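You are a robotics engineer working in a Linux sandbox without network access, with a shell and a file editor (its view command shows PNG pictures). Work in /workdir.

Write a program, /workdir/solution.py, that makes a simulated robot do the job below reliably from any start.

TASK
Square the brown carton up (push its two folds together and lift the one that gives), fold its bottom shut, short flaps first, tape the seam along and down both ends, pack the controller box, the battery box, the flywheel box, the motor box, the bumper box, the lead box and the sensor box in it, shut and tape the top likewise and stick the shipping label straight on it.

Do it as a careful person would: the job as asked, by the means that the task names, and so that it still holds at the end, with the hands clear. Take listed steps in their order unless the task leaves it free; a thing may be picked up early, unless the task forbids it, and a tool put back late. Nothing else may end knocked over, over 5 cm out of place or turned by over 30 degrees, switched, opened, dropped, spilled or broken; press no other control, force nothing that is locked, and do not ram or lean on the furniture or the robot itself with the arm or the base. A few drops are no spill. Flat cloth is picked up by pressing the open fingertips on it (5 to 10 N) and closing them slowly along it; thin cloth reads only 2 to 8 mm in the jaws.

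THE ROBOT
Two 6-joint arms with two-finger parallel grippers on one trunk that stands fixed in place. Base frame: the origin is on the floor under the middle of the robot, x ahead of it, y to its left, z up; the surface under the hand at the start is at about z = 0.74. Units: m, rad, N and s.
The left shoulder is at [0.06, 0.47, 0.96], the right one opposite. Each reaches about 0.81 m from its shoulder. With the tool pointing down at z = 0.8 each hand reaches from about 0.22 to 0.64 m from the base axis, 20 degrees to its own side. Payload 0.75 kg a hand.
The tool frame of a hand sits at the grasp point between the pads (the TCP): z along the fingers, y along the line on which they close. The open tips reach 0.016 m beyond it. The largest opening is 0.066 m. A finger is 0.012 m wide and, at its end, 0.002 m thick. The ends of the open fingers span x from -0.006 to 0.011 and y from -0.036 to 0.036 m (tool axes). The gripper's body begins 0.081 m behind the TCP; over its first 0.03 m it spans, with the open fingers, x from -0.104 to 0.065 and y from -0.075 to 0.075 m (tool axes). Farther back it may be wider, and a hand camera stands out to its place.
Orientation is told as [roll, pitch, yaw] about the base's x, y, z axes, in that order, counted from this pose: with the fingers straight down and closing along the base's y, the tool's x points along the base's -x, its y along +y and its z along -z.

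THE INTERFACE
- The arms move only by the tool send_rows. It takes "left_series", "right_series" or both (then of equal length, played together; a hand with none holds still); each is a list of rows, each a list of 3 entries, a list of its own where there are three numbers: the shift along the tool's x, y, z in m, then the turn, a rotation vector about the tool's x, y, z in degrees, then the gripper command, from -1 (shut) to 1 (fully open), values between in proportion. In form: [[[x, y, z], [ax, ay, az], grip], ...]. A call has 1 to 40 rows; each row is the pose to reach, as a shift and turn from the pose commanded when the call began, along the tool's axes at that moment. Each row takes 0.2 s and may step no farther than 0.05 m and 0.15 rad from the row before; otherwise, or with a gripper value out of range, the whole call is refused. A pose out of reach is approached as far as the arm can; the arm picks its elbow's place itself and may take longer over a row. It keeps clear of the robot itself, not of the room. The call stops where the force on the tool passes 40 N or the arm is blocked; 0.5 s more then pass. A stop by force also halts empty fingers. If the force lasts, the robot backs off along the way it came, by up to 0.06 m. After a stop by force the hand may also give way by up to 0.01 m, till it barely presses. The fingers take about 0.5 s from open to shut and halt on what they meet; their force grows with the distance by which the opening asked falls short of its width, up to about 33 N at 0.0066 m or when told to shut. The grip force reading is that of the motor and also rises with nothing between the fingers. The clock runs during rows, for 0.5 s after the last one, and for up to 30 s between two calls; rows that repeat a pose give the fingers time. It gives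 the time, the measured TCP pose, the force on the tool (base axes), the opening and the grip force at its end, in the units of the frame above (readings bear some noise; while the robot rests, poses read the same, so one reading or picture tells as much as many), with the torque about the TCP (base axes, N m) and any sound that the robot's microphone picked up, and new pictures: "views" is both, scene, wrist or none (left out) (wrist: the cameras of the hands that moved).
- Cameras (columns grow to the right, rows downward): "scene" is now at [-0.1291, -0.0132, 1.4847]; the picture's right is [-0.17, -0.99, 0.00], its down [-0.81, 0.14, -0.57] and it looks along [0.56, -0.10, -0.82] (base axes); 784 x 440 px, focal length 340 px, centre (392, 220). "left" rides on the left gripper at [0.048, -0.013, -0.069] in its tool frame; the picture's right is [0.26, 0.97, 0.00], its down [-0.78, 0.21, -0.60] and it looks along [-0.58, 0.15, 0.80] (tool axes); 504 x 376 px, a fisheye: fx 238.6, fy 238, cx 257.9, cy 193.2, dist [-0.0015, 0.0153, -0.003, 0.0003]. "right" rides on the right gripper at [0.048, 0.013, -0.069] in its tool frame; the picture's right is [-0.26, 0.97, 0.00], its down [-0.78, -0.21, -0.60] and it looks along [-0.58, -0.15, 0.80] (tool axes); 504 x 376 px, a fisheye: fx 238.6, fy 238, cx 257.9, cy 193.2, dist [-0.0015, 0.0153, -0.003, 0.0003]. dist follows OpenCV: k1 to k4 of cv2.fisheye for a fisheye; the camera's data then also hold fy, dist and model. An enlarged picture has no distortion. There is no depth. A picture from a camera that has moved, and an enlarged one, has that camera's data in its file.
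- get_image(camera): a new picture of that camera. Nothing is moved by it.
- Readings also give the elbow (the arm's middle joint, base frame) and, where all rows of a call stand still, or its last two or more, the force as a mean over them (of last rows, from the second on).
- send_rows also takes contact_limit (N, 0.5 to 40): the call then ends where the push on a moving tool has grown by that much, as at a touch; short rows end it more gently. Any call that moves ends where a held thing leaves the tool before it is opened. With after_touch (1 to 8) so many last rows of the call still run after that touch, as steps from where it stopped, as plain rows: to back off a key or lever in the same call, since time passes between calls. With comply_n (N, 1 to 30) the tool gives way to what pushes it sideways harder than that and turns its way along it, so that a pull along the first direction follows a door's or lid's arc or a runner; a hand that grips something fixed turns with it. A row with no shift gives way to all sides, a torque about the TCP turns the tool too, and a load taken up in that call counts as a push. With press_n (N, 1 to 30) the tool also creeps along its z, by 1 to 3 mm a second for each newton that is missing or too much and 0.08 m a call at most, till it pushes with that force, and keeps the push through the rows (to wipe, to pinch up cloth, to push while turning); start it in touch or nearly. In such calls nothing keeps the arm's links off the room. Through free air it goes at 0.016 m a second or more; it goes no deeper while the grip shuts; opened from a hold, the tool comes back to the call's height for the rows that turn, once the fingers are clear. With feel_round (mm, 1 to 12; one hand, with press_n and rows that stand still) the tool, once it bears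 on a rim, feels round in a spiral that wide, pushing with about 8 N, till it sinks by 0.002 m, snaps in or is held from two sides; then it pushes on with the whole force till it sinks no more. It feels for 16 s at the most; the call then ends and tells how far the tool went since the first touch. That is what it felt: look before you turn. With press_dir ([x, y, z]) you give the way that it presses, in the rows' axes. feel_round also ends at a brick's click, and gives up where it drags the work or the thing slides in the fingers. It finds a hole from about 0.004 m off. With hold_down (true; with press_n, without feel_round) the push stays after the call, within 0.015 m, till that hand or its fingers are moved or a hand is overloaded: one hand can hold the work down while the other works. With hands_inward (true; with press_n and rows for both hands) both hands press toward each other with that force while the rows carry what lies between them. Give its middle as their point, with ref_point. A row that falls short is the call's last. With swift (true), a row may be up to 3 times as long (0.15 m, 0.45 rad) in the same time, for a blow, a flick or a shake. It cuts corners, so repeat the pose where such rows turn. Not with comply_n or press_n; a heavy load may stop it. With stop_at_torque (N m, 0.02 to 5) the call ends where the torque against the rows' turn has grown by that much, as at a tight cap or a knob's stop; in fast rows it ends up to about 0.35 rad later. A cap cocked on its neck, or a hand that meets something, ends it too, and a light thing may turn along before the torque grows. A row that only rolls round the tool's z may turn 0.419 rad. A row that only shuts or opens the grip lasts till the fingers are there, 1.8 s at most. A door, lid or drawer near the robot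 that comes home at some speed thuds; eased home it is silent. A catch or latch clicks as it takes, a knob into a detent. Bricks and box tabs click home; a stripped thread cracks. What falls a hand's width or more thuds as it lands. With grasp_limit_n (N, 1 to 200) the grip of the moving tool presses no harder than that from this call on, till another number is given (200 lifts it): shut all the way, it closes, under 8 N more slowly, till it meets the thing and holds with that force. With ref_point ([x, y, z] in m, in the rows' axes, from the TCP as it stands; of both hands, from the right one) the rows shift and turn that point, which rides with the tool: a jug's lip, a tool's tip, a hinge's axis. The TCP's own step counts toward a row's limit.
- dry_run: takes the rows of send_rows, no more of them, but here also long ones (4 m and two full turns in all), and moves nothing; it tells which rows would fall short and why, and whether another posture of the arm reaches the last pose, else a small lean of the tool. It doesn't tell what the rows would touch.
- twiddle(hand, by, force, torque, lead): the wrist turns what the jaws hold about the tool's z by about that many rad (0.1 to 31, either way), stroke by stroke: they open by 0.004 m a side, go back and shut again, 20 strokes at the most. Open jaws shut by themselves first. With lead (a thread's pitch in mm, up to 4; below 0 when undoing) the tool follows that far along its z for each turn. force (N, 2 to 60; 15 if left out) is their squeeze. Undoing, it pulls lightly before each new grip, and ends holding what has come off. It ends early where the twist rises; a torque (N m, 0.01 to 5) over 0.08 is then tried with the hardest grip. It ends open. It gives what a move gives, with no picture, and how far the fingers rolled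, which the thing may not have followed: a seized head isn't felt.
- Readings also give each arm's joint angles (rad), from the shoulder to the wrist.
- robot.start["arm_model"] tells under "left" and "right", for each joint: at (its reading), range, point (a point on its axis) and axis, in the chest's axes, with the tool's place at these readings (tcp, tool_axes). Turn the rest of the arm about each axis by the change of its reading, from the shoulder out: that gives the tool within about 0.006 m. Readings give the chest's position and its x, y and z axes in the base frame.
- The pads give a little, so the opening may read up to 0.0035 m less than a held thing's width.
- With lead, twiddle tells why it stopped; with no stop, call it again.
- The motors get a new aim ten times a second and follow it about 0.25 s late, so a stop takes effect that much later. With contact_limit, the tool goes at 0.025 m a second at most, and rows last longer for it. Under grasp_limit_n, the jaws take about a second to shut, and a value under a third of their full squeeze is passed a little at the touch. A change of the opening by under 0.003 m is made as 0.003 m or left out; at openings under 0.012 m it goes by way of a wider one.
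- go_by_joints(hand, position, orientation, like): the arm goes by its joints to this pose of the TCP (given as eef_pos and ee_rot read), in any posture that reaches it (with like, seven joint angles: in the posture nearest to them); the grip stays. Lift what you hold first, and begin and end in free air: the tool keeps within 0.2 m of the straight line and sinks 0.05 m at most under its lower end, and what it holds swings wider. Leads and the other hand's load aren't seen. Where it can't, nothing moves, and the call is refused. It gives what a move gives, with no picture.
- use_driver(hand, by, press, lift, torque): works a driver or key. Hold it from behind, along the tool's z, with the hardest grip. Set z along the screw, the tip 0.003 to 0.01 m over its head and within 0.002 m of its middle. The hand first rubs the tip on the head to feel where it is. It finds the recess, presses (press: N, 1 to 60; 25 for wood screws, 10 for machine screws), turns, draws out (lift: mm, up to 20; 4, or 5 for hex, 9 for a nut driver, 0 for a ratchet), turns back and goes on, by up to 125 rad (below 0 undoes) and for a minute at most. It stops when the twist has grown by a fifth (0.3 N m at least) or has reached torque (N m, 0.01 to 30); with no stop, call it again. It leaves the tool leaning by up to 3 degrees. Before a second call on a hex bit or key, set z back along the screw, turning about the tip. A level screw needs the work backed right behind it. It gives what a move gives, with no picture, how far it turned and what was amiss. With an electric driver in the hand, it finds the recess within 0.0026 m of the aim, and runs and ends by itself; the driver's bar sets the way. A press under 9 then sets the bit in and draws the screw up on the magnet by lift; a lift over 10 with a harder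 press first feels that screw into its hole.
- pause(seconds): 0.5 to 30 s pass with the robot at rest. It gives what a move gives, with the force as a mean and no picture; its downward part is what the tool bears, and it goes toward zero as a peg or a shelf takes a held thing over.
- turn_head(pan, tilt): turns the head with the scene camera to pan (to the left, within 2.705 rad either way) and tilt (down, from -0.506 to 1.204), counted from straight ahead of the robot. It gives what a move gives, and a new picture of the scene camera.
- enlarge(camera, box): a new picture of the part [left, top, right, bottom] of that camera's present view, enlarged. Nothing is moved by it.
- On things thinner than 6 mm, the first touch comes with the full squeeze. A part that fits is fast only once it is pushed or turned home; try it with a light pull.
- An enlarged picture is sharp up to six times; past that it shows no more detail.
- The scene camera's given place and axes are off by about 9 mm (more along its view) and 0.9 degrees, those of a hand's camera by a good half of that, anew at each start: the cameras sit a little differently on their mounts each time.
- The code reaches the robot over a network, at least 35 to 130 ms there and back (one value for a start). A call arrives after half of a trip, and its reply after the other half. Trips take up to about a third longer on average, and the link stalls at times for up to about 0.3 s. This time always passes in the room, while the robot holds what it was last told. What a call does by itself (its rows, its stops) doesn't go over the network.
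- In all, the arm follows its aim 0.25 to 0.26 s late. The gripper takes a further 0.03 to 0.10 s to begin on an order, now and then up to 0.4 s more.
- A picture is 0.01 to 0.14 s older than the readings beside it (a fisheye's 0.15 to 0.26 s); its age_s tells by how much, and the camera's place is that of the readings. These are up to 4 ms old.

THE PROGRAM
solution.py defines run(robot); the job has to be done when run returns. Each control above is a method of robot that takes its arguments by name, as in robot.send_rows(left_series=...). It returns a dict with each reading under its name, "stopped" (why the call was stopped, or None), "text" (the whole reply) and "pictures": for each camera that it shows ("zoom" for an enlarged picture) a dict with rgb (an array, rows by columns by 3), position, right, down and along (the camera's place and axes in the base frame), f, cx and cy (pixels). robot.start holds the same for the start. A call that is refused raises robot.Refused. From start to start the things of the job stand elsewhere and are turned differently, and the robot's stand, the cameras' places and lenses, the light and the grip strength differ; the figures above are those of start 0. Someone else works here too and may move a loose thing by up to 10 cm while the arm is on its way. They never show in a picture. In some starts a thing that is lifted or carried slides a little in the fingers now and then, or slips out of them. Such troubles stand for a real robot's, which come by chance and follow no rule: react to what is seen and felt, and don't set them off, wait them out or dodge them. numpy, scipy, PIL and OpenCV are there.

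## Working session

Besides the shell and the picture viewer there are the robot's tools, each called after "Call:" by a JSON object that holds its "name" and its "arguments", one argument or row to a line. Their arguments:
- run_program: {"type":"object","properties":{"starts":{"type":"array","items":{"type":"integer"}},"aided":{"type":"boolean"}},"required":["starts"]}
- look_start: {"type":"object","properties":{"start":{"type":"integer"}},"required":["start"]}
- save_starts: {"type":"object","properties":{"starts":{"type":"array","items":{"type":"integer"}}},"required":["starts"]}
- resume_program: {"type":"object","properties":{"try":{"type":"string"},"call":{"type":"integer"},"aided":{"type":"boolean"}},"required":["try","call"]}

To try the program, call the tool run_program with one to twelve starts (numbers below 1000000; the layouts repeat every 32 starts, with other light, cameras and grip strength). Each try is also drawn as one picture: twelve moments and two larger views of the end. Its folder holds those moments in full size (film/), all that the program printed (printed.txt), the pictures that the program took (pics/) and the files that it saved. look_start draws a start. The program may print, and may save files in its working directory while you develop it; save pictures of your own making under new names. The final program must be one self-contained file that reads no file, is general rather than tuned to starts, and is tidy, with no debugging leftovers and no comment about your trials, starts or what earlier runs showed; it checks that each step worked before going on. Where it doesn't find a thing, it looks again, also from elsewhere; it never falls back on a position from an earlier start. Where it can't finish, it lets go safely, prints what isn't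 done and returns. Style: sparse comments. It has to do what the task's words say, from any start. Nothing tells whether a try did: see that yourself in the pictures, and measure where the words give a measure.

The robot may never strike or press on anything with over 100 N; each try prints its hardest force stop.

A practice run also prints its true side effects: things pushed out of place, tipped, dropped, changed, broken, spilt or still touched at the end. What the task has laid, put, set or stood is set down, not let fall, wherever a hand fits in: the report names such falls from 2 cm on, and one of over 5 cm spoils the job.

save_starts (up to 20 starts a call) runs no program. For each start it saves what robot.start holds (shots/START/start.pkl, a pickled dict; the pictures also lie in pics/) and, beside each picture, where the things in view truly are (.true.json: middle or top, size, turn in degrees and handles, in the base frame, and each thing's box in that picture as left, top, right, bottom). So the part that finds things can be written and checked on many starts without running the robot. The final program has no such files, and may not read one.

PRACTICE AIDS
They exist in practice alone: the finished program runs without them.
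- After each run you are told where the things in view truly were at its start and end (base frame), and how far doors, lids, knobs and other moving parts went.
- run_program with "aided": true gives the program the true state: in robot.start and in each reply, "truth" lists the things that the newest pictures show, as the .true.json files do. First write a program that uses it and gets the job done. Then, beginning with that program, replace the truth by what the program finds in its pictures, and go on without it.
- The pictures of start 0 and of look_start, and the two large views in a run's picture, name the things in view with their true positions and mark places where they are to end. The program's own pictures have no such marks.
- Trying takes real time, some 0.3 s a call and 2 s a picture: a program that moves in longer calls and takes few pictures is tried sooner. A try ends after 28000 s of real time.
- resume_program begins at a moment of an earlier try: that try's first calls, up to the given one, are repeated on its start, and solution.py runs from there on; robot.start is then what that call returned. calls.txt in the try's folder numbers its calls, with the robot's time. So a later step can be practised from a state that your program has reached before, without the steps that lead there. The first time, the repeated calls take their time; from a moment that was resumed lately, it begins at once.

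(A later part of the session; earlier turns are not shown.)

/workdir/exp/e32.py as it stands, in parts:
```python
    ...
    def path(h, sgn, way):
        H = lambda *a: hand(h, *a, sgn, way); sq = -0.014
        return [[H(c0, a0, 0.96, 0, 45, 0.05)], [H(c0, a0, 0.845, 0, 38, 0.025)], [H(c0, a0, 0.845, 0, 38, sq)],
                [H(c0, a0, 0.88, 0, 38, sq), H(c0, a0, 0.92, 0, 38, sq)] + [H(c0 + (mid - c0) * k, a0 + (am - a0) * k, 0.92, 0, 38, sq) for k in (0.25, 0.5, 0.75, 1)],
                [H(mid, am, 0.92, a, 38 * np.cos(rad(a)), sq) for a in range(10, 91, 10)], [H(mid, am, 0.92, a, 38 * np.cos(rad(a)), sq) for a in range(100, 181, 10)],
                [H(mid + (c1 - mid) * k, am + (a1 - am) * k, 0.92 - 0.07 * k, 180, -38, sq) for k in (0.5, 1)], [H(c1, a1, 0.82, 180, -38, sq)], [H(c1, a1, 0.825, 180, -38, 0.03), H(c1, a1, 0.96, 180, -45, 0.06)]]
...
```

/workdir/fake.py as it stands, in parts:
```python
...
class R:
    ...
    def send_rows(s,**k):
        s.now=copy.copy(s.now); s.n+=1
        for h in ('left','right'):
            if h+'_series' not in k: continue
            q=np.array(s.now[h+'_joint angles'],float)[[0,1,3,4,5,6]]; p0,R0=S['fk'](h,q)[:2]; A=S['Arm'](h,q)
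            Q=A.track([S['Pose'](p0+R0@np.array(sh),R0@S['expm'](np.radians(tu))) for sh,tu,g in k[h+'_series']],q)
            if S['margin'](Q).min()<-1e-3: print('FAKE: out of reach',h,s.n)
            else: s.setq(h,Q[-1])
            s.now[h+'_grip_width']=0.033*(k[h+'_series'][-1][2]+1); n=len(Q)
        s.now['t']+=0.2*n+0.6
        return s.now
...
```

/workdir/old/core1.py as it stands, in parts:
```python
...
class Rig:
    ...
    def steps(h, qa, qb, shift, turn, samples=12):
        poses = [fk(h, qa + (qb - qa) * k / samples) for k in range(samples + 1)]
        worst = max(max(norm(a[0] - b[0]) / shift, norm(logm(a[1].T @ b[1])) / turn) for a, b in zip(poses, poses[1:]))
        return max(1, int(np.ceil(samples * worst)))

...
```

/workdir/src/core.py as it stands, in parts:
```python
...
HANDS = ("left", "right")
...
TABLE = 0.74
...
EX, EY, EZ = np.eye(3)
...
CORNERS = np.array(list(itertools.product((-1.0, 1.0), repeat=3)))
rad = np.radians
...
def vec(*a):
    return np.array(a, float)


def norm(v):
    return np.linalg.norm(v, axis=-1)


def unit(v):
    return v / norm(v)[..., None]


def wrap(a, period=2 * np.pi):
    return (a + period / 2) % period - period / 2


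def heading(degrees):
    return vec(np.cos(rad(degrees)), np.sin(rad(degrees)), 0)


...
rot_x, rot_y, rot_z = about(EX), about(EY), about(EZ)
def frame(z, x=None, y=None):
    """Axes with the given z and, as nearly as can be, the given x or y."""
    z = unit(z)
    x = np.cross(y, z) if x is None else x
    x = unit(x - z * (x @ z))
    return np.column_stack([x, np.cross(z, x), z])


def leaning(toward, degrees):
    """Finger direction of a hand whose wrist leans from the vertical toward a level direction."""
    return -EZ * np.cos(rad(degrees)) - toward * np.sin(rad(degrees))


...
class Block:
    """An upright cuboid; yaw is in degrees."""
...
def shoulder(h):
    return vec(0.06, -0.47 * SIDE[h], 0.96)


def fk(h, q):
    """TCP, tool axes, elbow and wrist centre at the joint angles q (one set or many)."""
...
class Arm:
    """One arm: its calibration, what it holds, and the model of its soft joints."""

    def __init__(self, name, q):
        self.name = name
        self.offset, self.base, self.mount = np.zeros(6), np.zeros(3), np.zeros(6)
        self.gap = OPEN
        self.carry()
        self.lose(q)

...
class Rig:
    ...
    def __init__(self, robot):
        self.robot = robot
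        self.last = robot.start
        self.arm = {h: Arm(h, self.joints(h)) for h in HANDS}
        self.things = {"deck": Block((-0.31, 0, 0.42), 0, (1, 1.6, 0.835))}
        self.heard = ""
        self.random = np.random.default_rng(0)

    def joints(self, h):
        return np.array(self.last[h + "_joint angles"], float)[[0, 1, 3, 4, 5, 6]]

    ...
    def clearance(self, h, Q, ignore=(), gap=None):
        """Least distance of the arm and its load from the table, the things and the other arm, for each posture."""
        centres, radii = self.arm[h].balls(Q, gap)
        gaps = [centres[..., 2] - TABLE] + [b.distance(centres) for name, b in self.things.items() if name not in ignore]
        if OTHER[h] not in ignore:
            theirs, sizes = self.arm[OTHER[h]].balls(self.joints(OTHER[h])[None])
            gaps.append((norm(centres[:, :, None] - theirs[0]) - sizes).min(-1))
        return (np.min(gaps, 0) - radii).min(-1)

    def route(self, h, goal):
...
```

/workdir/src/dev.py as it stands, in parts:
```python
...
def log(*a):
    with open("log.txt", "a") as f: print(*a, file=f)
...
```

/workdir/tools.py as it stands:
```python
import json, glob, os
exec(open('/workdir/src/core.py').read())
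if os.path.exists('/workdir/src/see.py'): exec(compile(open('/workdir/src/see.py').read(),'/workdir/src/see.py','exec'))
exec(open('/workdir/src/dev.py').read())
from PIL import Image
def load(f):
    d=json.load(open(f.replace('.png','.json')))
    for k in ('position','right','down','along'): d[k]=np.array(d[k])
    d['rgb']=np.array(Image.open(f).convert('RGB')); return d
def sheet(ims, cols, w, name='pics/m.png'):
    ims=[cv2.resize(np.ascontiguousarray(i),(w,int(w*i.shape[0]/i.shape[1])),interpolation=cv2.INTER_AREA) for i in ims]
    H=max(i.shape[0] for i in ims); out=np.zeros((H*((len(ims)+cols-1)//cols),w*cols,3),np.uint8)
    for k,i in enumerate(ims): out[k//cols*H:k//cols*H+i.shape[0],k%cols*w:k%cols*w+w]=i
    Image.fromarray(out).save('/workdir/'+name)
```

View /workdir/pics/m.png

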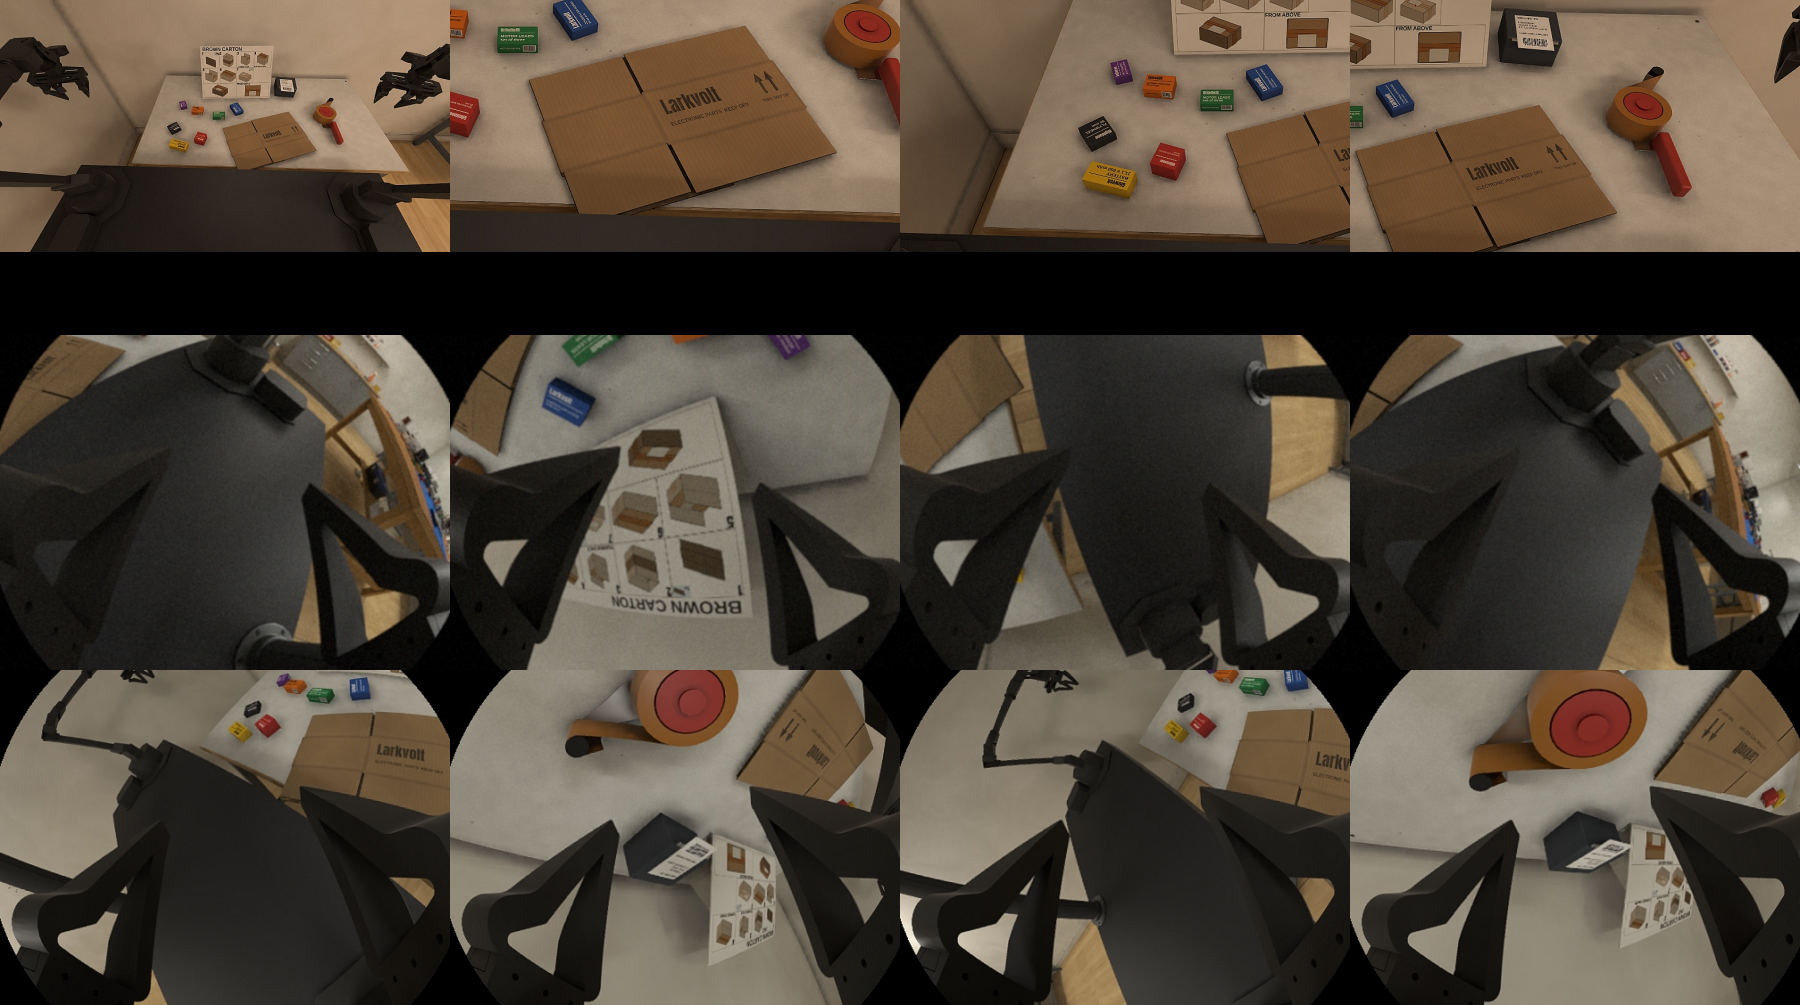

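```bash
cd /workdir && python3 - <<'EOF'
import re
s=open('src/core.py').read()
s=s.replace('''    def __init__(self, name, q):
        self.name = name
''','''    def __init__(self, name, q, picture):
        self.name = name
        p, R = fk(name, q)[:2]
        self.eye = (picture["position"] - p) @ R, R.T @ camera_axes(picture)
''')
s=s.replace("{h: Arm(h, self.joints(h)) for h in HANDS}",'{h: Arm(h, self.joints(h), robot.start["pictures"][h]) for h in HANDS}')
s=s.replace('''def leaning(toward''','''def camera_axes(picture):
    return np.column_stack([picture["right"], picture["down"], picture["along"]])


def leaning(toward''')
s=s.replace('''        return (np.min(gaps, 0) - radii).min(-1)
''','''        column = shoulder(h) + (centres[:, -1] - shoulder(h)) * vec(-0.2, 0, 0.2, 0.4, 0.6)[:, None, None]
        own = (norm(centres[:, :-5] - column[:, :, None]) - radii[:-5]).min((0, 2)) - 0.07
        return np.minimum((np.min(gaps, 0) - radii).min(-1), own)
''')
s=s.replace('''Block((-0.31, 0, 0.42), 0, (1, 1.6, 0.835))}''','''Block((-0.31, 0, 0.42), 0, (1, 1.6, 0.835)), "mast": Block((-0.17, 0, 1.2), 0, (0.16, 0.2, 0.8))}''')
open('src/core.py','w').write(s)
s=open('fake.py').read().replace("S['Arm'](h,q)","S['Arm'](h,q,s.start['pictures'][h])"); open('fake.py','w').write(s)
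EOF
cat > src/see.py <<'EOF'


# ------------------------------------------------------------------ pictures

class View:
    """A picture, where its camera truly was, and its colours relative to the table's."""

    def __init__(self, picture, position=None, axes=None, white=None):
        self.picture = picture
        self.position = picture["position"] if position is None else position
        self.axes = camera_axes(picture) if axes is None else axes
        self.rgb = cv2.GaussianBlur(picture["rgb"].astype(np.float32), (0, 0), 0.8) + 4
        self.white = self.table_colour() if white is None else white
        tint = np.log(self.rgb / self.white)
        self.red, self.green = tint[..., 0] - tint[..., 1], tint[..., 1] - tint[..., 2]
        self.light = np.exp(tint.max(-1))

    def project(self, points, position=None, axes=None):
        pic = self.picture
        d = (points - (self.position if position is None else position)) @ (self.axes if axes is None else axes)
        if pic.get("model") == "fisheye":
            r = norm(d[..., :2]) + 1e-12
            t = np.arctan2(r, d[..., 2])
            scale = t * np.polyval([*pic["dist"][::-1], 1], t * t) / r
        else:
            scale = 1 / np.maximum(d[..., 2], 1e-3)
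        return d[..., :2] * scale[..., None] * (pic["f"], pic.get("fy", pic["f"])) + (pic["cx"], pic["cy"])

    @staticmethod
    def sample(image, pixels, outside=np.nan):
        return map_coordinates(image, [pixels[..., 1] - 0.5, pixels[..., 0] - 0.5], order=1, cval=outside)

    def table_colour(self):
        x, y = np.meshgrid(np.linspace(0.3, 0.68, 30), np.linspace(-0.6, 0.4, 60))
        pixels = self.project(np.stack([x, y, 0 * x + TABLE], -1).reshape(-1, 3))
        colours = np.stack([self.sample(self.rgb[..., k], pixels) for k in range(3)], -1)
        colours = colours[np.isfinite(colours[:, 0])]
        return np.median(colours[colours.min(1) > np.percentile(colours.min(1), 70)], 0)
EOF
cat > /tmp/a.py <<'EOF'
exec(open('tools.py').read())
def things(n):
    T={}
    for f in glob.glob(f'shots/{n}/pics/*.true.json'):
        d=json.load(open(f)); d=d if isinstance(d,list) else d['things']
        for t in d: T[t['name']]=t
    return T
S={}
for n in sorted(int(os.path.basename(f)) for f in glob.glob('shots/*')):
    st=pickle.load(open(f'shots/{n}/start.pkl','rb'))
    for cam in ('scene','left','right'):
        v=View(st['pictures'][cam]); d=json.load(open(f'shots/{n}/pics/000_{cam}.true.json')); d=d if isinstance(d,list) else d['things']
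        S.setdefault(('white',cam=='scene'),[]).append(v.white)
        for t in d:
            if 'box' not in t or not any(k in t['name'] for k in ('box','back wall','label')): continue
            l,tp,r,b=t['box']; w,h=r-l,b-tp
            if cam!='scene' : continue
            sl=(slice(int(tp+.2*h),int(b-.2*h)),slice(int(l+.25*w),int(r-.25*w)))
            if v.red[sl].size<9: continue
            k=(np.abs(v.red[sl])+np.abs(v.green[sl])); m=k>=np.percentile(k,50)
            if 'fly' in t['name']: m=v.light[sl]<=np.percentile(v.light[sl],50)
            S.setdefault((t['name'],cam=='scene'),[]).append([np.median(a[sl][m]) for a in (v.red,v.green,v.light)])
for k,a in sorted(S.items()): print(k,len(a),*[np.percentile(a,p,axis=0).round(2) for p in (8,50,92)])
for s in (0,1,8):
    D=pickle.load(open(f'runs/056_start{s}/data.pkl','rb')); print([View(D[k]).white.round() for k in ('scene','flat','left','right')])
EOF
python3 /tmp/a.py
```

```text
('battery box', True) 32 [0.19 1.22 0.68] [0.2  1.34 0.81] [0.22 1.46 0.91]
('brown carton back wall', True) 30 [0.21 0.3  0.65] [0.21 0.31 0.73] [0.22 0.32 0.76]
('bumper box', True) 31 [0.62 0.84 0.76] [0.64 0.92 0.86] [0.66 1.02 0.93]
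('controller box', True) 32 [-0.43 -0.6   0.66] [-0.36 -0.56  0.73] [-0.31 -0.5   0.79]
('flywheel box', True) 32 [ 0.   -0.02  0.21] [0.01 0.   0.27] [0.04 0.03 0.37]
('lead box', True) 31 [-0.73  0.23  0.3 ] [-0.64  0.41  0.55] [-0.28  0.46  0.63]
('motor box', True) 32 [0.98 0.06 0.63] [1.07 0.08 0.72] [1.11 0.12 0.82]
('sensor box', True) 32 [ 0.29 -0.63  0.56] [ 0.35 -0.55  0.67] [ 0.41 -0.47  0.75]
('shipping label', True) 28 [-0.01 -0.03  0.19] [-0.01 -0.02  0.96] [0.06 0.04 1.2 ]
('white', False) 64 [142.63 136.79 126.75] [171.08 164.89 152.58] [204.6  201.48 184.53]
('white', True) 32 [165.29 151.96 136.89] [179.45 170.16 154.99] [206.29 191.83 175.91]
[array([166., 159., 148.], dtype=float32), array([140., 134., 123.], dtype=float32), array([138., 132., 122.], dtype=float32), array([144., 137., 127.], dtype=float32)]
[array([179., 169., 154.], dtype=float32), array([157., 147., 134.], dtype=float32), array([151., 142., 128.], dtype=float32), array([152., 143., 129.], dtype=float32)]
[array([173., 149., 125.], dtype=float32), array([168., 145., 122.], dtype=float32), array([154., 133., 111.], dtype=float32), array([158., 136., 114.], dtype=float32)]
```

```bash
cd /workdir && python3 - <<'EOF'
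s=open('src/see.py').read()
s=s.replace('''        tint = np.log(self.rgb / self.white)
        self.red, self.green = tint[..., 0] - tint[..., 1], tint[..., 1] - tint[..., 2]
        self.light = np.exp(tint.max(-1))
''','''        tint = self.rgb / self.white
        self.light = tint.max(-1)
        self.hue = -np.diff(tint, axis=-1) / self.light[..., None]
''')
open('src/see.py','w').write(s)
EOF
cat >> tools.py <<'EOF'
def things(n):
    T={}
    for f in glob.glob(f'/workdir/shots/{n}/pics/*.true.json'):
        d=json.load(open(f)); d=d if isinstance(d,list) else d['things']
        for t in d: T[t['name']]=t
    return T
def ortho(v,im,z=TABLE,x=(0.1,0.95),y=(-0.95,0.85),s=0.004):
    X,Y=np.meshgrid(np.arange(x[1],x[0],-s),np.arange(y[1],y[0],-s),indexing='ij'); uv=v.project(np.stack([X,Y,0*X+z],-1)).astype(np.float32)
    return cv2.remap(im.astype(np.float32),uv[...,0]-.5,uv[...,1]-.5,cv2.INTER_LINEAR)
EOF
cat > /tmp/a.py <<'EOF'
exec(open('tools.py').read())
ims=[]
for n in range(16):
    v=View(pickle.load(open(f'shots/{n}/start.pkl','rb'))['pictures']['scene'])
    o=ortho(v,np.dstack([v.hue[...,0]*900+128,v.hue[...,1]*900+128,v.light*160])); o=np.clip(o,0,255).astype(np.uint8)
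    for yy in (0.4,0,-0.4): o[::4,int((0.85-yy)/.004)]=255
    o[int((.95-.3)/.004),::4]=255
    ims.append(o)
sheet(ims,4,450)
EOF
python3 /tmp/a.py
```

```text
(no output)
```

View /workdir/pics/m.png

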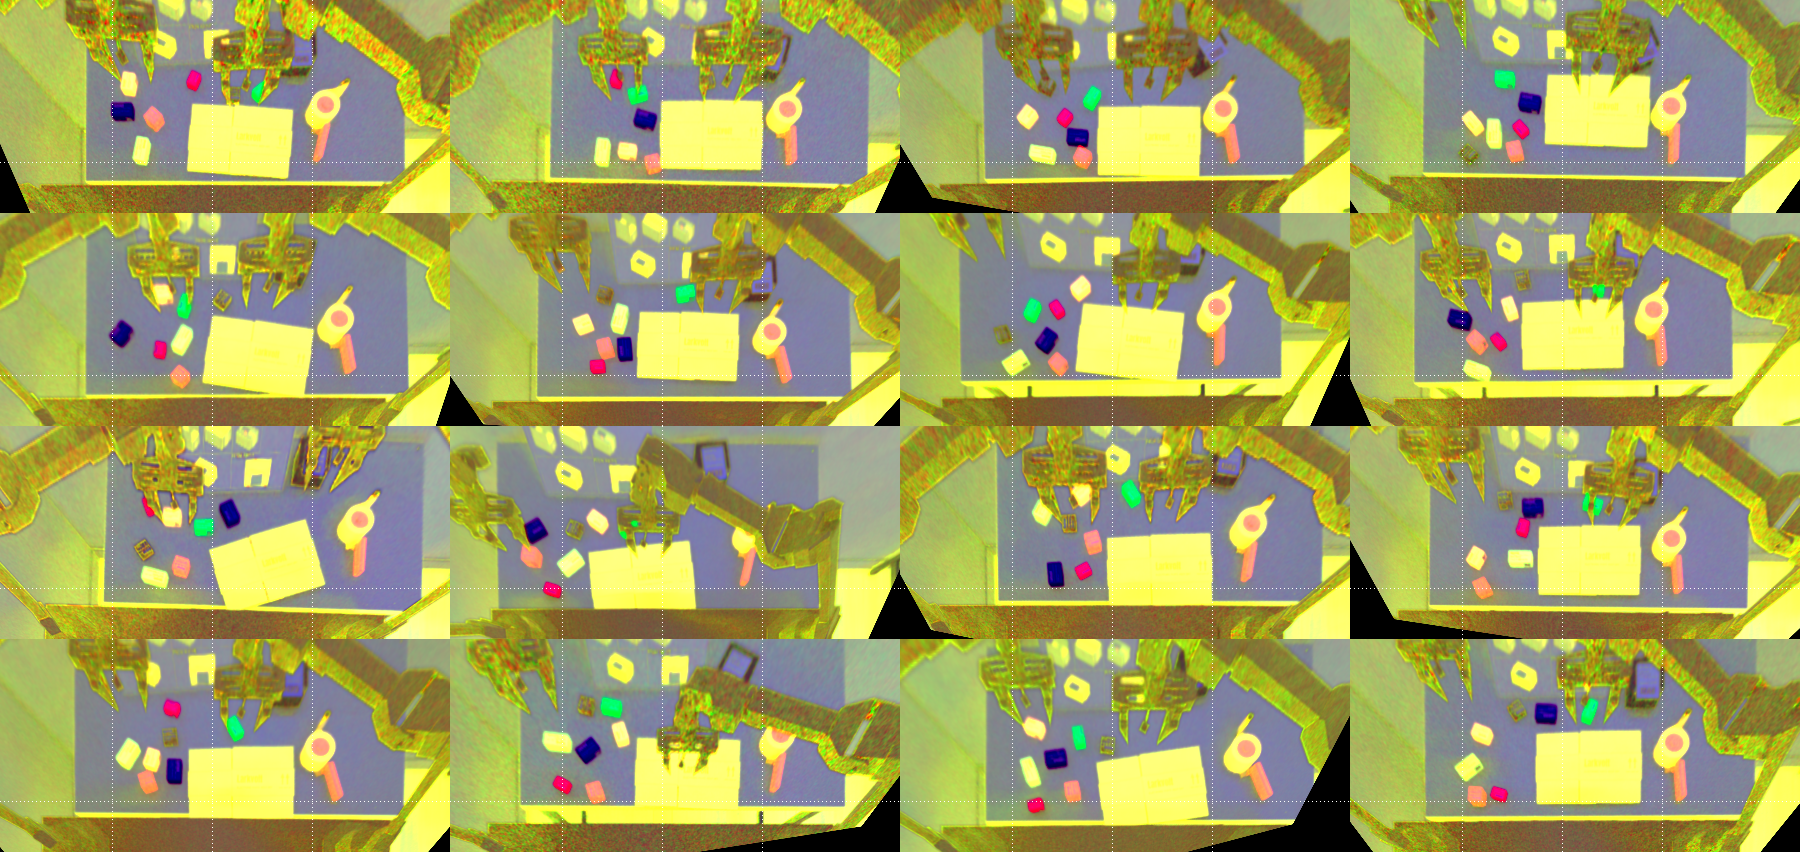

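```bash
cd /workdir && cat > src/see.py <<'EOF'


# ------------------------------------------------------------------ shapes

BOXES = {  # size, and hue as (red - green, green - blue) of the colour scaled to a top of 1
    "controller": ((0.078, 0.052, 0.024), (-0.18, -0.43)),
    "battery": ((0.088, 0.042, 0.032), (0.18, 0.60)),
    "flywheel": ((0.056, 0.056, 0.020), None),
    "motor": ((0.050, 0.050, 0.038), (0.65, 0.03)),
    "bumper": ((0.064, 0.044, 0.028), (0.47, 0.32)),
    "lead": ((0.070, 0.040, 0.026), (-0.47, 0.33)),
    "sensor": ((0.052, 0.038, 0.022), (0.24, -0.42)),
}
CARD, RED = (0.19, 0.215), (0.62, 0.04)


def cuboid(x, y, z):
    return np.array(list(itertools.product(x, y, z)), float)


def prism(profile, half):
    """A profile in x and z, drawn out along y."""
    return np.array([(x, y, z) for x, z in profile for y in (-half, half)])


def disc(x, y, radius, z):
    return np.array([(x + radius * np.cos(a), y + radius * np.sin(a), k) for a in np.arange(24) * np.pi / 12 for k in z])


def placed(shape, centre, yaw):
    return [centre + piece @ rot_z(rad(yaw)).T for piece in shape]


FLAT = [prism([(-0.205, 0), (-0.205, 0.008), (-0.035, 0.014), (0.205, 0.014), (0.205, 0.006), (0.035, 0)], 0.0485),
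        prism([(-0.201, 0.004), (-0.201, 0.008), (-0.039, 0.014), (-0.039, 0.01)], 0.1327),
        prism([(-0.031, 0.01), (-0.031, 0.014), (0.201, 0.014), (0.201, 0.01)], 0.1365),
        prism([(-0.201, 0), (-0.201, 0.004), (0.031, 0.004), (0.031, 0)], 0.1365),
        prism([(0.039, 0), (0.039, 0.004), (0.201, 0.01), (0.201, 0.006)], 0.1327)]
GUN = [cuboid((-0.065, 0.065), (-0.01, 0.01), (0.009, 0.049)), disc(0.125, 0.023, 0.037, (0.055,))]
FEEDER = [cuboid((-0.06, 0.06), (-0.034, 0.084), (0, 0.075))]
LABEL = [cuboid((-0.038, 0.038), (-0.057, 0.057), (0.075,))]


# ------------------------------------------------------------------ pictures

class View:
    """A picture, where its camera truly was, and its colours relative to the table's."""

    def __init__(self, picture, position=None, axes=None, white=None):
        self.picture = picture
        self.position = picture["position"] if position is None else position
        self.axes = camera_axes(picture) if axes is None else axes
        self.rgb = cv2.GaussianBlur(picture["rgb"].astype(np.float32), (0, 0), 0.8) + 4
        self.white = self.table_colour() if white is None else white
        tint = self.rgb / self.white
        top = tint.max(-1)
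        self.hue = -np.diff(tint, axis=-1) / top[..., None]
        pale = top[(norm(self.hue) < 0.06) & (top > 0.45)]
        self.light = top / (np.percentile(pale, 70) if pale.size > 0.05 * top.size else 1)

    def project(self, points):
        pic, d = self.picture, (points - self.position) @ self.axes
        if pic.get("model") == "fisheye":
            r = norm(d[..., :2]) + 1e-12
            t = np.arctan2(r, d[..., 2])
            scale = t * np.polyval([*pic["dist"][::-1], 1], t * t) / r
        else:
            scale = 1 / np.maximum(d[..., 2], 1e-3)
        return d[..., :2] * scale[..., None] * (pic["f"], pic.get("fy", pic["f"])) + (pic["cx"], pic["cy"])

    def point(self, pixel, z):
        """Where the ray of a pixel of an undistorted picture comes to the height z."""
        pic = self.picture
        ray = self.axes @ vec(pixel[0] - pic["cx"], pixel[1] - pic["cy"], pic["f"])
        return self.position + ray * (z - self.position[2]) / ray[2]

    def scale(self, point):
        return self.picture["f"] / norm(point - self.position)

    @staticmethod
    def sample(image, pixels, outside=np.nan):
        return map_coordinates(image, [pixels[..., 1] - 0.5, pixels[..., 0] - 0.5], order=1, cval=outside)

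    def read(self, image, points):
        return self.sample(image, self.project(points))

    def table_colour(self):
        points = cuboid(np.linspace(0.3, 0.68, 30), np.linspace(-0.6, 0.4, 60), (TABLE,))
        colours = np.stack([self.read(self.rgb[..., k], points) for k in range(3)], -1)
        colours = colours[np.isfinite(colours[:, 0])]
        return np.median(colours[colours.min(1) > np.percentile(colours.min(1), 75)], 0)

    def likeness(self, hue):
        """How much each pixel has of a hue, from 0 to 1; None stands for black."""
        if hue is None:
            return np.clip((0.68 - self.light) / 0.3, 0, 1) * np.clip((0.2 - norm(self.hue)) / 0.06, 0, 1)
        hue = np.array(hue, np.float32)
        share = self.hue @ hue / (hue @ hue)
        off = norm(self.hue - share[..., None] * hue) / (0.035 + 0.075 * norm(hue))
        fits = np.clip(2 - off, 0, 1) * np.clip((1.7 - share) / 0.25, 0, 1) * np.clip((self.light - 0.14) / 0.06, 0, 1)
        return np.clip(share, 0, 1) * fits

    def outline(self, pieces, spacing=0.005):
        """Points on the silhouette of convex pieces, and its direction at each."""
        axes = frame(np.vstack(pieces).mean(0) - self.position, x=EY)

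        def flat(points):
            d = (points - self.position) @ axes
            return d[..., :2] / d[..., 2:]

        rings = [v[cv2.convexHull(flat(v).astype(np.float32) * 1000, returnPoints=False)[:, 0]] for v in pieces]
        found = []
        for ring in rings:
            for a, b in zip(ring, np.roll(ring, -1, 0)):
                n = int(round(norm(b - a) / spacing))
                found += [np.r_[a + (b - a) * (k + 0.5) / n, unit(b - a)] for k in range(n)]
        points, along = np.hsplit(np.array(found), 2)
        beside = flat(points) + 0.002 * unit(flat(points + 0.001 * along) - flat(points))[:, ::-1] * (1, -1)
        keep = np.ones(len(points), bool)
        for ring in rings:
            a = flat(ring)
            outward = (np.roll(a, -1, 0) - a)[:, ::-1] * (1, -1)
            keep &= ((beside[:, None] - a) * outward).sum(-1).max(1) > 0
        return points[keep], along[keep]

    def normals(self, points, along):
        pixels = self.project(points)
        return pixels, unit(self.project(points + 0.001 * along) - pixels)[:, ::-1] * (1, -1)

    def edges(self, field, points, along, reach):
        """The steps in a field near outline points: which have one, their normals, and the pixels of the steps."""
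        pixels, normal = self.normals(points, along)
        offsets = np.arange(-np.ceil(reach) - 4, np.ceil(reach) + 4.1, 0.5)
        profile = self.sample(field, pixels[:, None] + normal[:, None] * offsets[:, None])
        total = np.cumsum(np.nan_to_num(profile), 1)
        step = (2 * total[:, 6:-6] - total[:, :-12] - total[:, 12:]) / 6
        step[np.isnan(profile[:, :-12] + profile[:, 12:])] = 0
        offsets = offsets[6:-6] + 0.25
        best = np.argmax((step * (1 - 0.25 * np.abs(offsets) / offsets.max()))[:, 1:-1], 1) + 1
        a, b, c = (step[np.arange(len(step)), best + k] for k in (-1, 0, 1))
        at = offsets[best] + 0.25 * np.clip((a - c) / np.minimum(a - 2 * b + c, -1e-6), -2, 2)
        return (b > 0.33) & (b >= a - 0.01) & (b >= c - 0.01), normal, pixels + normal * at[:, None]

    def search(self, field, shape, centre, yaws, radius, step):
        """The place on a grid round the centre, and the yaw, at which a shape's outline has the most contrast."""
        grid = np.arange(-radius, radius + step / 2, step)
        shifts, width = cuboid(grid, grid, (0,)), max(2.0, 0.8 * step * self.scale(centre))
        field, best = cv2.GaussianBlur(field, (0, 0), width / 2), (-9.0,)
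        for yaw in yaws:
            points, along = self.outline(placed(shape, centre, yaw), max(0.006, 1.2 * step))
            normal, pixels = self.normals(points, along)[1] * width, self.project(points + shifts[:, None])
            score = np.nan_to_num(self.sample(field, pixels - normal) - self.sample(field, pixels + normal)).mean(1)
            best = max(best, (score.max(), centre + shifts[score.argmax()], yaw), key=lambda b: b[0])
        return best[1:]

    def fit(self, field, shape, centre, yaw, reaches=(0.008, 0.004, 0.003)):
        """Slides a shape onto the edges of a field; gives its place, its yaw and the share of its outline found."""
        scale, share = self.scale(centre), 0.0
        for reach in reaches:
            points, along = self.outline(placed(shape, centre, yaw), 0.003)
            good, normal, target = self.edges(field, points, along, reach * scale)
            if good.sum() < 12:
                return centre, yaw, 0.0

            def misfit(x):
                moved = centre + vec(x[0], x[1], 0) + (points[good] - centre) @ rot_z(x[2]).T
                return np.r_[((self.project(moved) - target[good]) * normal[good]).sum(1) / scale / reach, x * (3, 3, 0.3)]

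            result = least_squares(misfit, np.zeros(3), loss="cauchy", f_scale=0.3, x_scale=(1, 1, 10))
            centre, yaw = centre + vec(*result.x[:2], 0), yaw + np.degrees(result.x[2])
            share = (np.abs(result.fun[:-3]) * reach < max(0.002, 1.2 / scale)).sum() / len(points)
        return centre, yaw, share

    def blobs(self, field, area, z):
        """Middles of the patches of a field that are about as large as an area, the largest first."""
        size = 1 + 2 * int(0.003 * self.scale(vec(0.45, 0, TABLE)))
        mask = cv2.morphologyEx((field > 0.6).astype(np.uint8), cv2.MORPH_CLOSE, np.ones((size, size), np.uint8))
        stats, middles = cv2.connectedComponentsWithStats(mask)[2:]
        found = [(n, self.point(middle + 0.5, z)) for n, middle in zip(stats[1:, 4], middles[1:]) if n > 15]
        found = [(n / self.scale(p) ** 2 / area, p) for n, p in found if 0.2 < p[0] < 0.85 and -0.8 < p[1] < 0.75]
        return [p for n, p in sorted(found, key=lambda f: -f[0]) if 0.12 < n < 8]

    def find_box(self, name, near=None, floor=TABLE):
        """The box as a Block, on whichever face it lies, and how well it fits."""
        size, hue = BOXES[name]
        field, best = self.likeness(hue), (None, 0.0)
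        spots = self.blobs(field, size[0] * size[1], floor + 0.015)[:6] if near is None else [near]
        for order in ((0, 1, 2), (0, 2, 1), (1, 2, 0)):
            x, y, z = (size[k] for k in order)
            shape = [CORNERS * (x, y, z) / 2]
            for spot in spots:
                spot = vec(*spot[:2], floor + z / 2)
                centre, yaw, share = self.fit(field, shape, *self.search(field, shape, spot, range(0, 180, 12), 0.016, 0.004))
                inside = np.nan_to_num(self.read(field, centre + CORNERS * (x, y, z) / 4 @ rot_z(rad(yaw)).T)).mean()
                if inside > 0.4 and share > best[1] + 0.1 * (best[0] is not None and best[0].size[2] != z):
                    best = Block(centre, yaw, (x, y, z)), share
            if best[1] > 0.8:
                break
        return best

    def find_flat(self, near=None):
        field = self.likeness(CARD)
        if near is None:
            near = self.search(field, FLAT, vec(0.42, -0.1, TABLE), range(-130, -49, 6), 0.3, 0.02)
        return self.fit(field, FLAT, *self.search(field, FLAT, near[0], near[1] + np.arange(-6, 7, 2), 0.024, 0.006))

    def find_gun(self):
        field = self.likeness(RED)
        fits = [self.fit(field, GUN, *self.search(field, GUN, vec(*spot[:2], TABLE), range(-60, 61, 5), 0.03, 0.006))
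                for spot in self.blobs(field, 0.005, TABLE + 0.03)[:5]]
        return max(fits, key=lambda f: f[2], default=(None, 0.0, 0.0))

    def find_table(self):
        """The x of the table's near edge and the y of its left edge."""
        pale = np.clip(1.5 - norm(cv2.GaussianBlur(self.hue, (0, 0), 1.5)) / 0.03, 0, 1) * (self.light > 0.4)
        xs, ys = np.arange(0.1, 0.66, 0.005), np.arange(-0.6, 0.85, 0.005)
        top = np.nan_to_num(self.read(pale, cuboid(xs, ys, (TABLE,)))).reshape(len(xs), -1)
        rows, columns = top[:, ys < 0.35].mean(1), top[xs > 0.32].mean(0)
        near = xs[np.argmax(np.cumsum(0.2 - rows))]
        return near, ys[np.argmax(np.cumsum(np.where(ys < 0.3, 1, columns - 0.35)))]
EOF
cat > /tmp/a.py <<'EOF'
exec(open('tools.py').read())
import time
def draw(v,im,pieces,col=(0,255,255)):
    for u in v.project(v.outline(pieces,0.004)[0]):
        if 0<=u[0]<im.shape[1] and 0<=u[1]<im.shape[0]: im[int(u[1]),int(u[0])]=col
ims=[]
for s in (0,1,8):
    D=pickle.load(open(f'runs/056_start{s}/data.pkl','rb')); T={**D['after'],**D['truth']}; sc=View(D['scene']); t0=time.time()
    c,y,sh=sc.find_flat(); v=View(D['flat'],white=sc.white); c,y,sh2=v.find_flat((c,y)); t=T['brown carton inside']; u=heading(t['yaw'])
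    print(s,'flat',((c-(np.array(t['top'])+.085*u+.045*np.cross(EZ,u)))[:2]*1000).round(),round(y-t['yaw'],1),round(sh,2),round(sh2,2),'table',np.round(sc.find_table(),2),round(time.time()-t0,1))
    L=View(D['left'],white=sc.white); Rv=View(D['right'],white=sc.white); out=[]
    for n in BOXES:
        b,sh=L.find_box(n); t=T[n+' box']
        out.append(f"{n[:3]} none" if b is None else f"{n[:3]} {((b.centre-t['centre'])*1000).round()} {wrap(b.yaw-t['yaw'],90):.0f} {sh:.2f}")
    print(' | '.join(out),round(time.time()-t0,1))
    c,y,sh=Rv.find_gun(); t=T['red tape gun']; print('gun',((c-t['handles'][0])*1000).round(),round(y-t['yaw'],1),sh)
    im=D['right']['rgb'].copy(); draw(Rv,im,placed(GUN,c,y)); t=T['shipping label']; 
    draw(Rv,im,placed(FEEDER,vec(*t['centre'][:2],TABLE),t['yaw'])); draw(Rv,im,placed(LABEL,vec(*t['centre'][:2],TABLE),t['yaw']),(255,0,0))
    ims.append(im[:380,230:700])
sheet(ims,3,640)
print([np.round(View(pickle.load(open(f'shots/{n}/start.pkl','rb'))['pictures']['scene']).find_table(),2).tolist() for n in range(16)])
EOF
python3 /tmp/a.py
```

```text
0 flat [-10.   5.] -0.5 0.55 0.48 table [0.23 0.5 ] 0.5
con [-12.   2.   0.] -0 0.77 | bat [-10.   2.   0.] 1 0.90 | fly [-16.   6.   0.] -2 0.83 | mot [-11.   3.   0.] -3 0.79 | bum [-13.   0.   0.] -0 0.77 | lea [-15.   8.   0.] 3 0.69 | sen [-14.   4.   0.] 2 0.84 1.2
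gun [-10.  14. -29.] 0.3 0.6212121212121212
1 flat [-7.  0.] -0.8 0.43 0.49 table [0.23 0.45] 0.4
con [-2. -3.  0.] -3 0.69 | bat [ 3. -1.  0.] 1 0.84 | fly [-10.  -1.   0.] -4 0.82 | mot [ 0. -0.  0.] -2 0.83 | bum [ 1. -1.  0.] -2 0.81 | lea [-2. -4.  0.] -5 0.74 | sen [ 0. -6.  0.] 2 0.78 0.9
gun [-15.  14. -29.] -1.3 0.494949494949495
8 flat [ -9. -18.] -0.5 0.57 0.51 table [0.23 0.42] 0.4
con [ -8. -23.   0.] -4 0.71 | bat [  5. -21.   0.] -2 0.90 | fly [  4. -24.   0.] -2 0.92 | mot [  1. -21.   0.] 1 0.76 | bum [ -1. -26.   0.] -2 0.79 | lea [ -5. -23.   0.] -1 0.86 | sen [  1. -29.   0.] -1 0.91 1.0
gun [-21.  -3. -29.] -1.9 0.5707070707070707
[[0.23, 0.5], [0.23, 0.44], [0.25, 0.51], [0.25, 0.55], [0.23, 0.5], [0.22, 0.5], [0.29, 0.61], [0.29, 0.59], [0.23, 0.42], [0.22, 0.65], [0.26, 0.45], [0.23, 0.53], [0.26, 0.55], [0.29, 0.56], [0.23, 0.5], [0.25, 0.55]]
```

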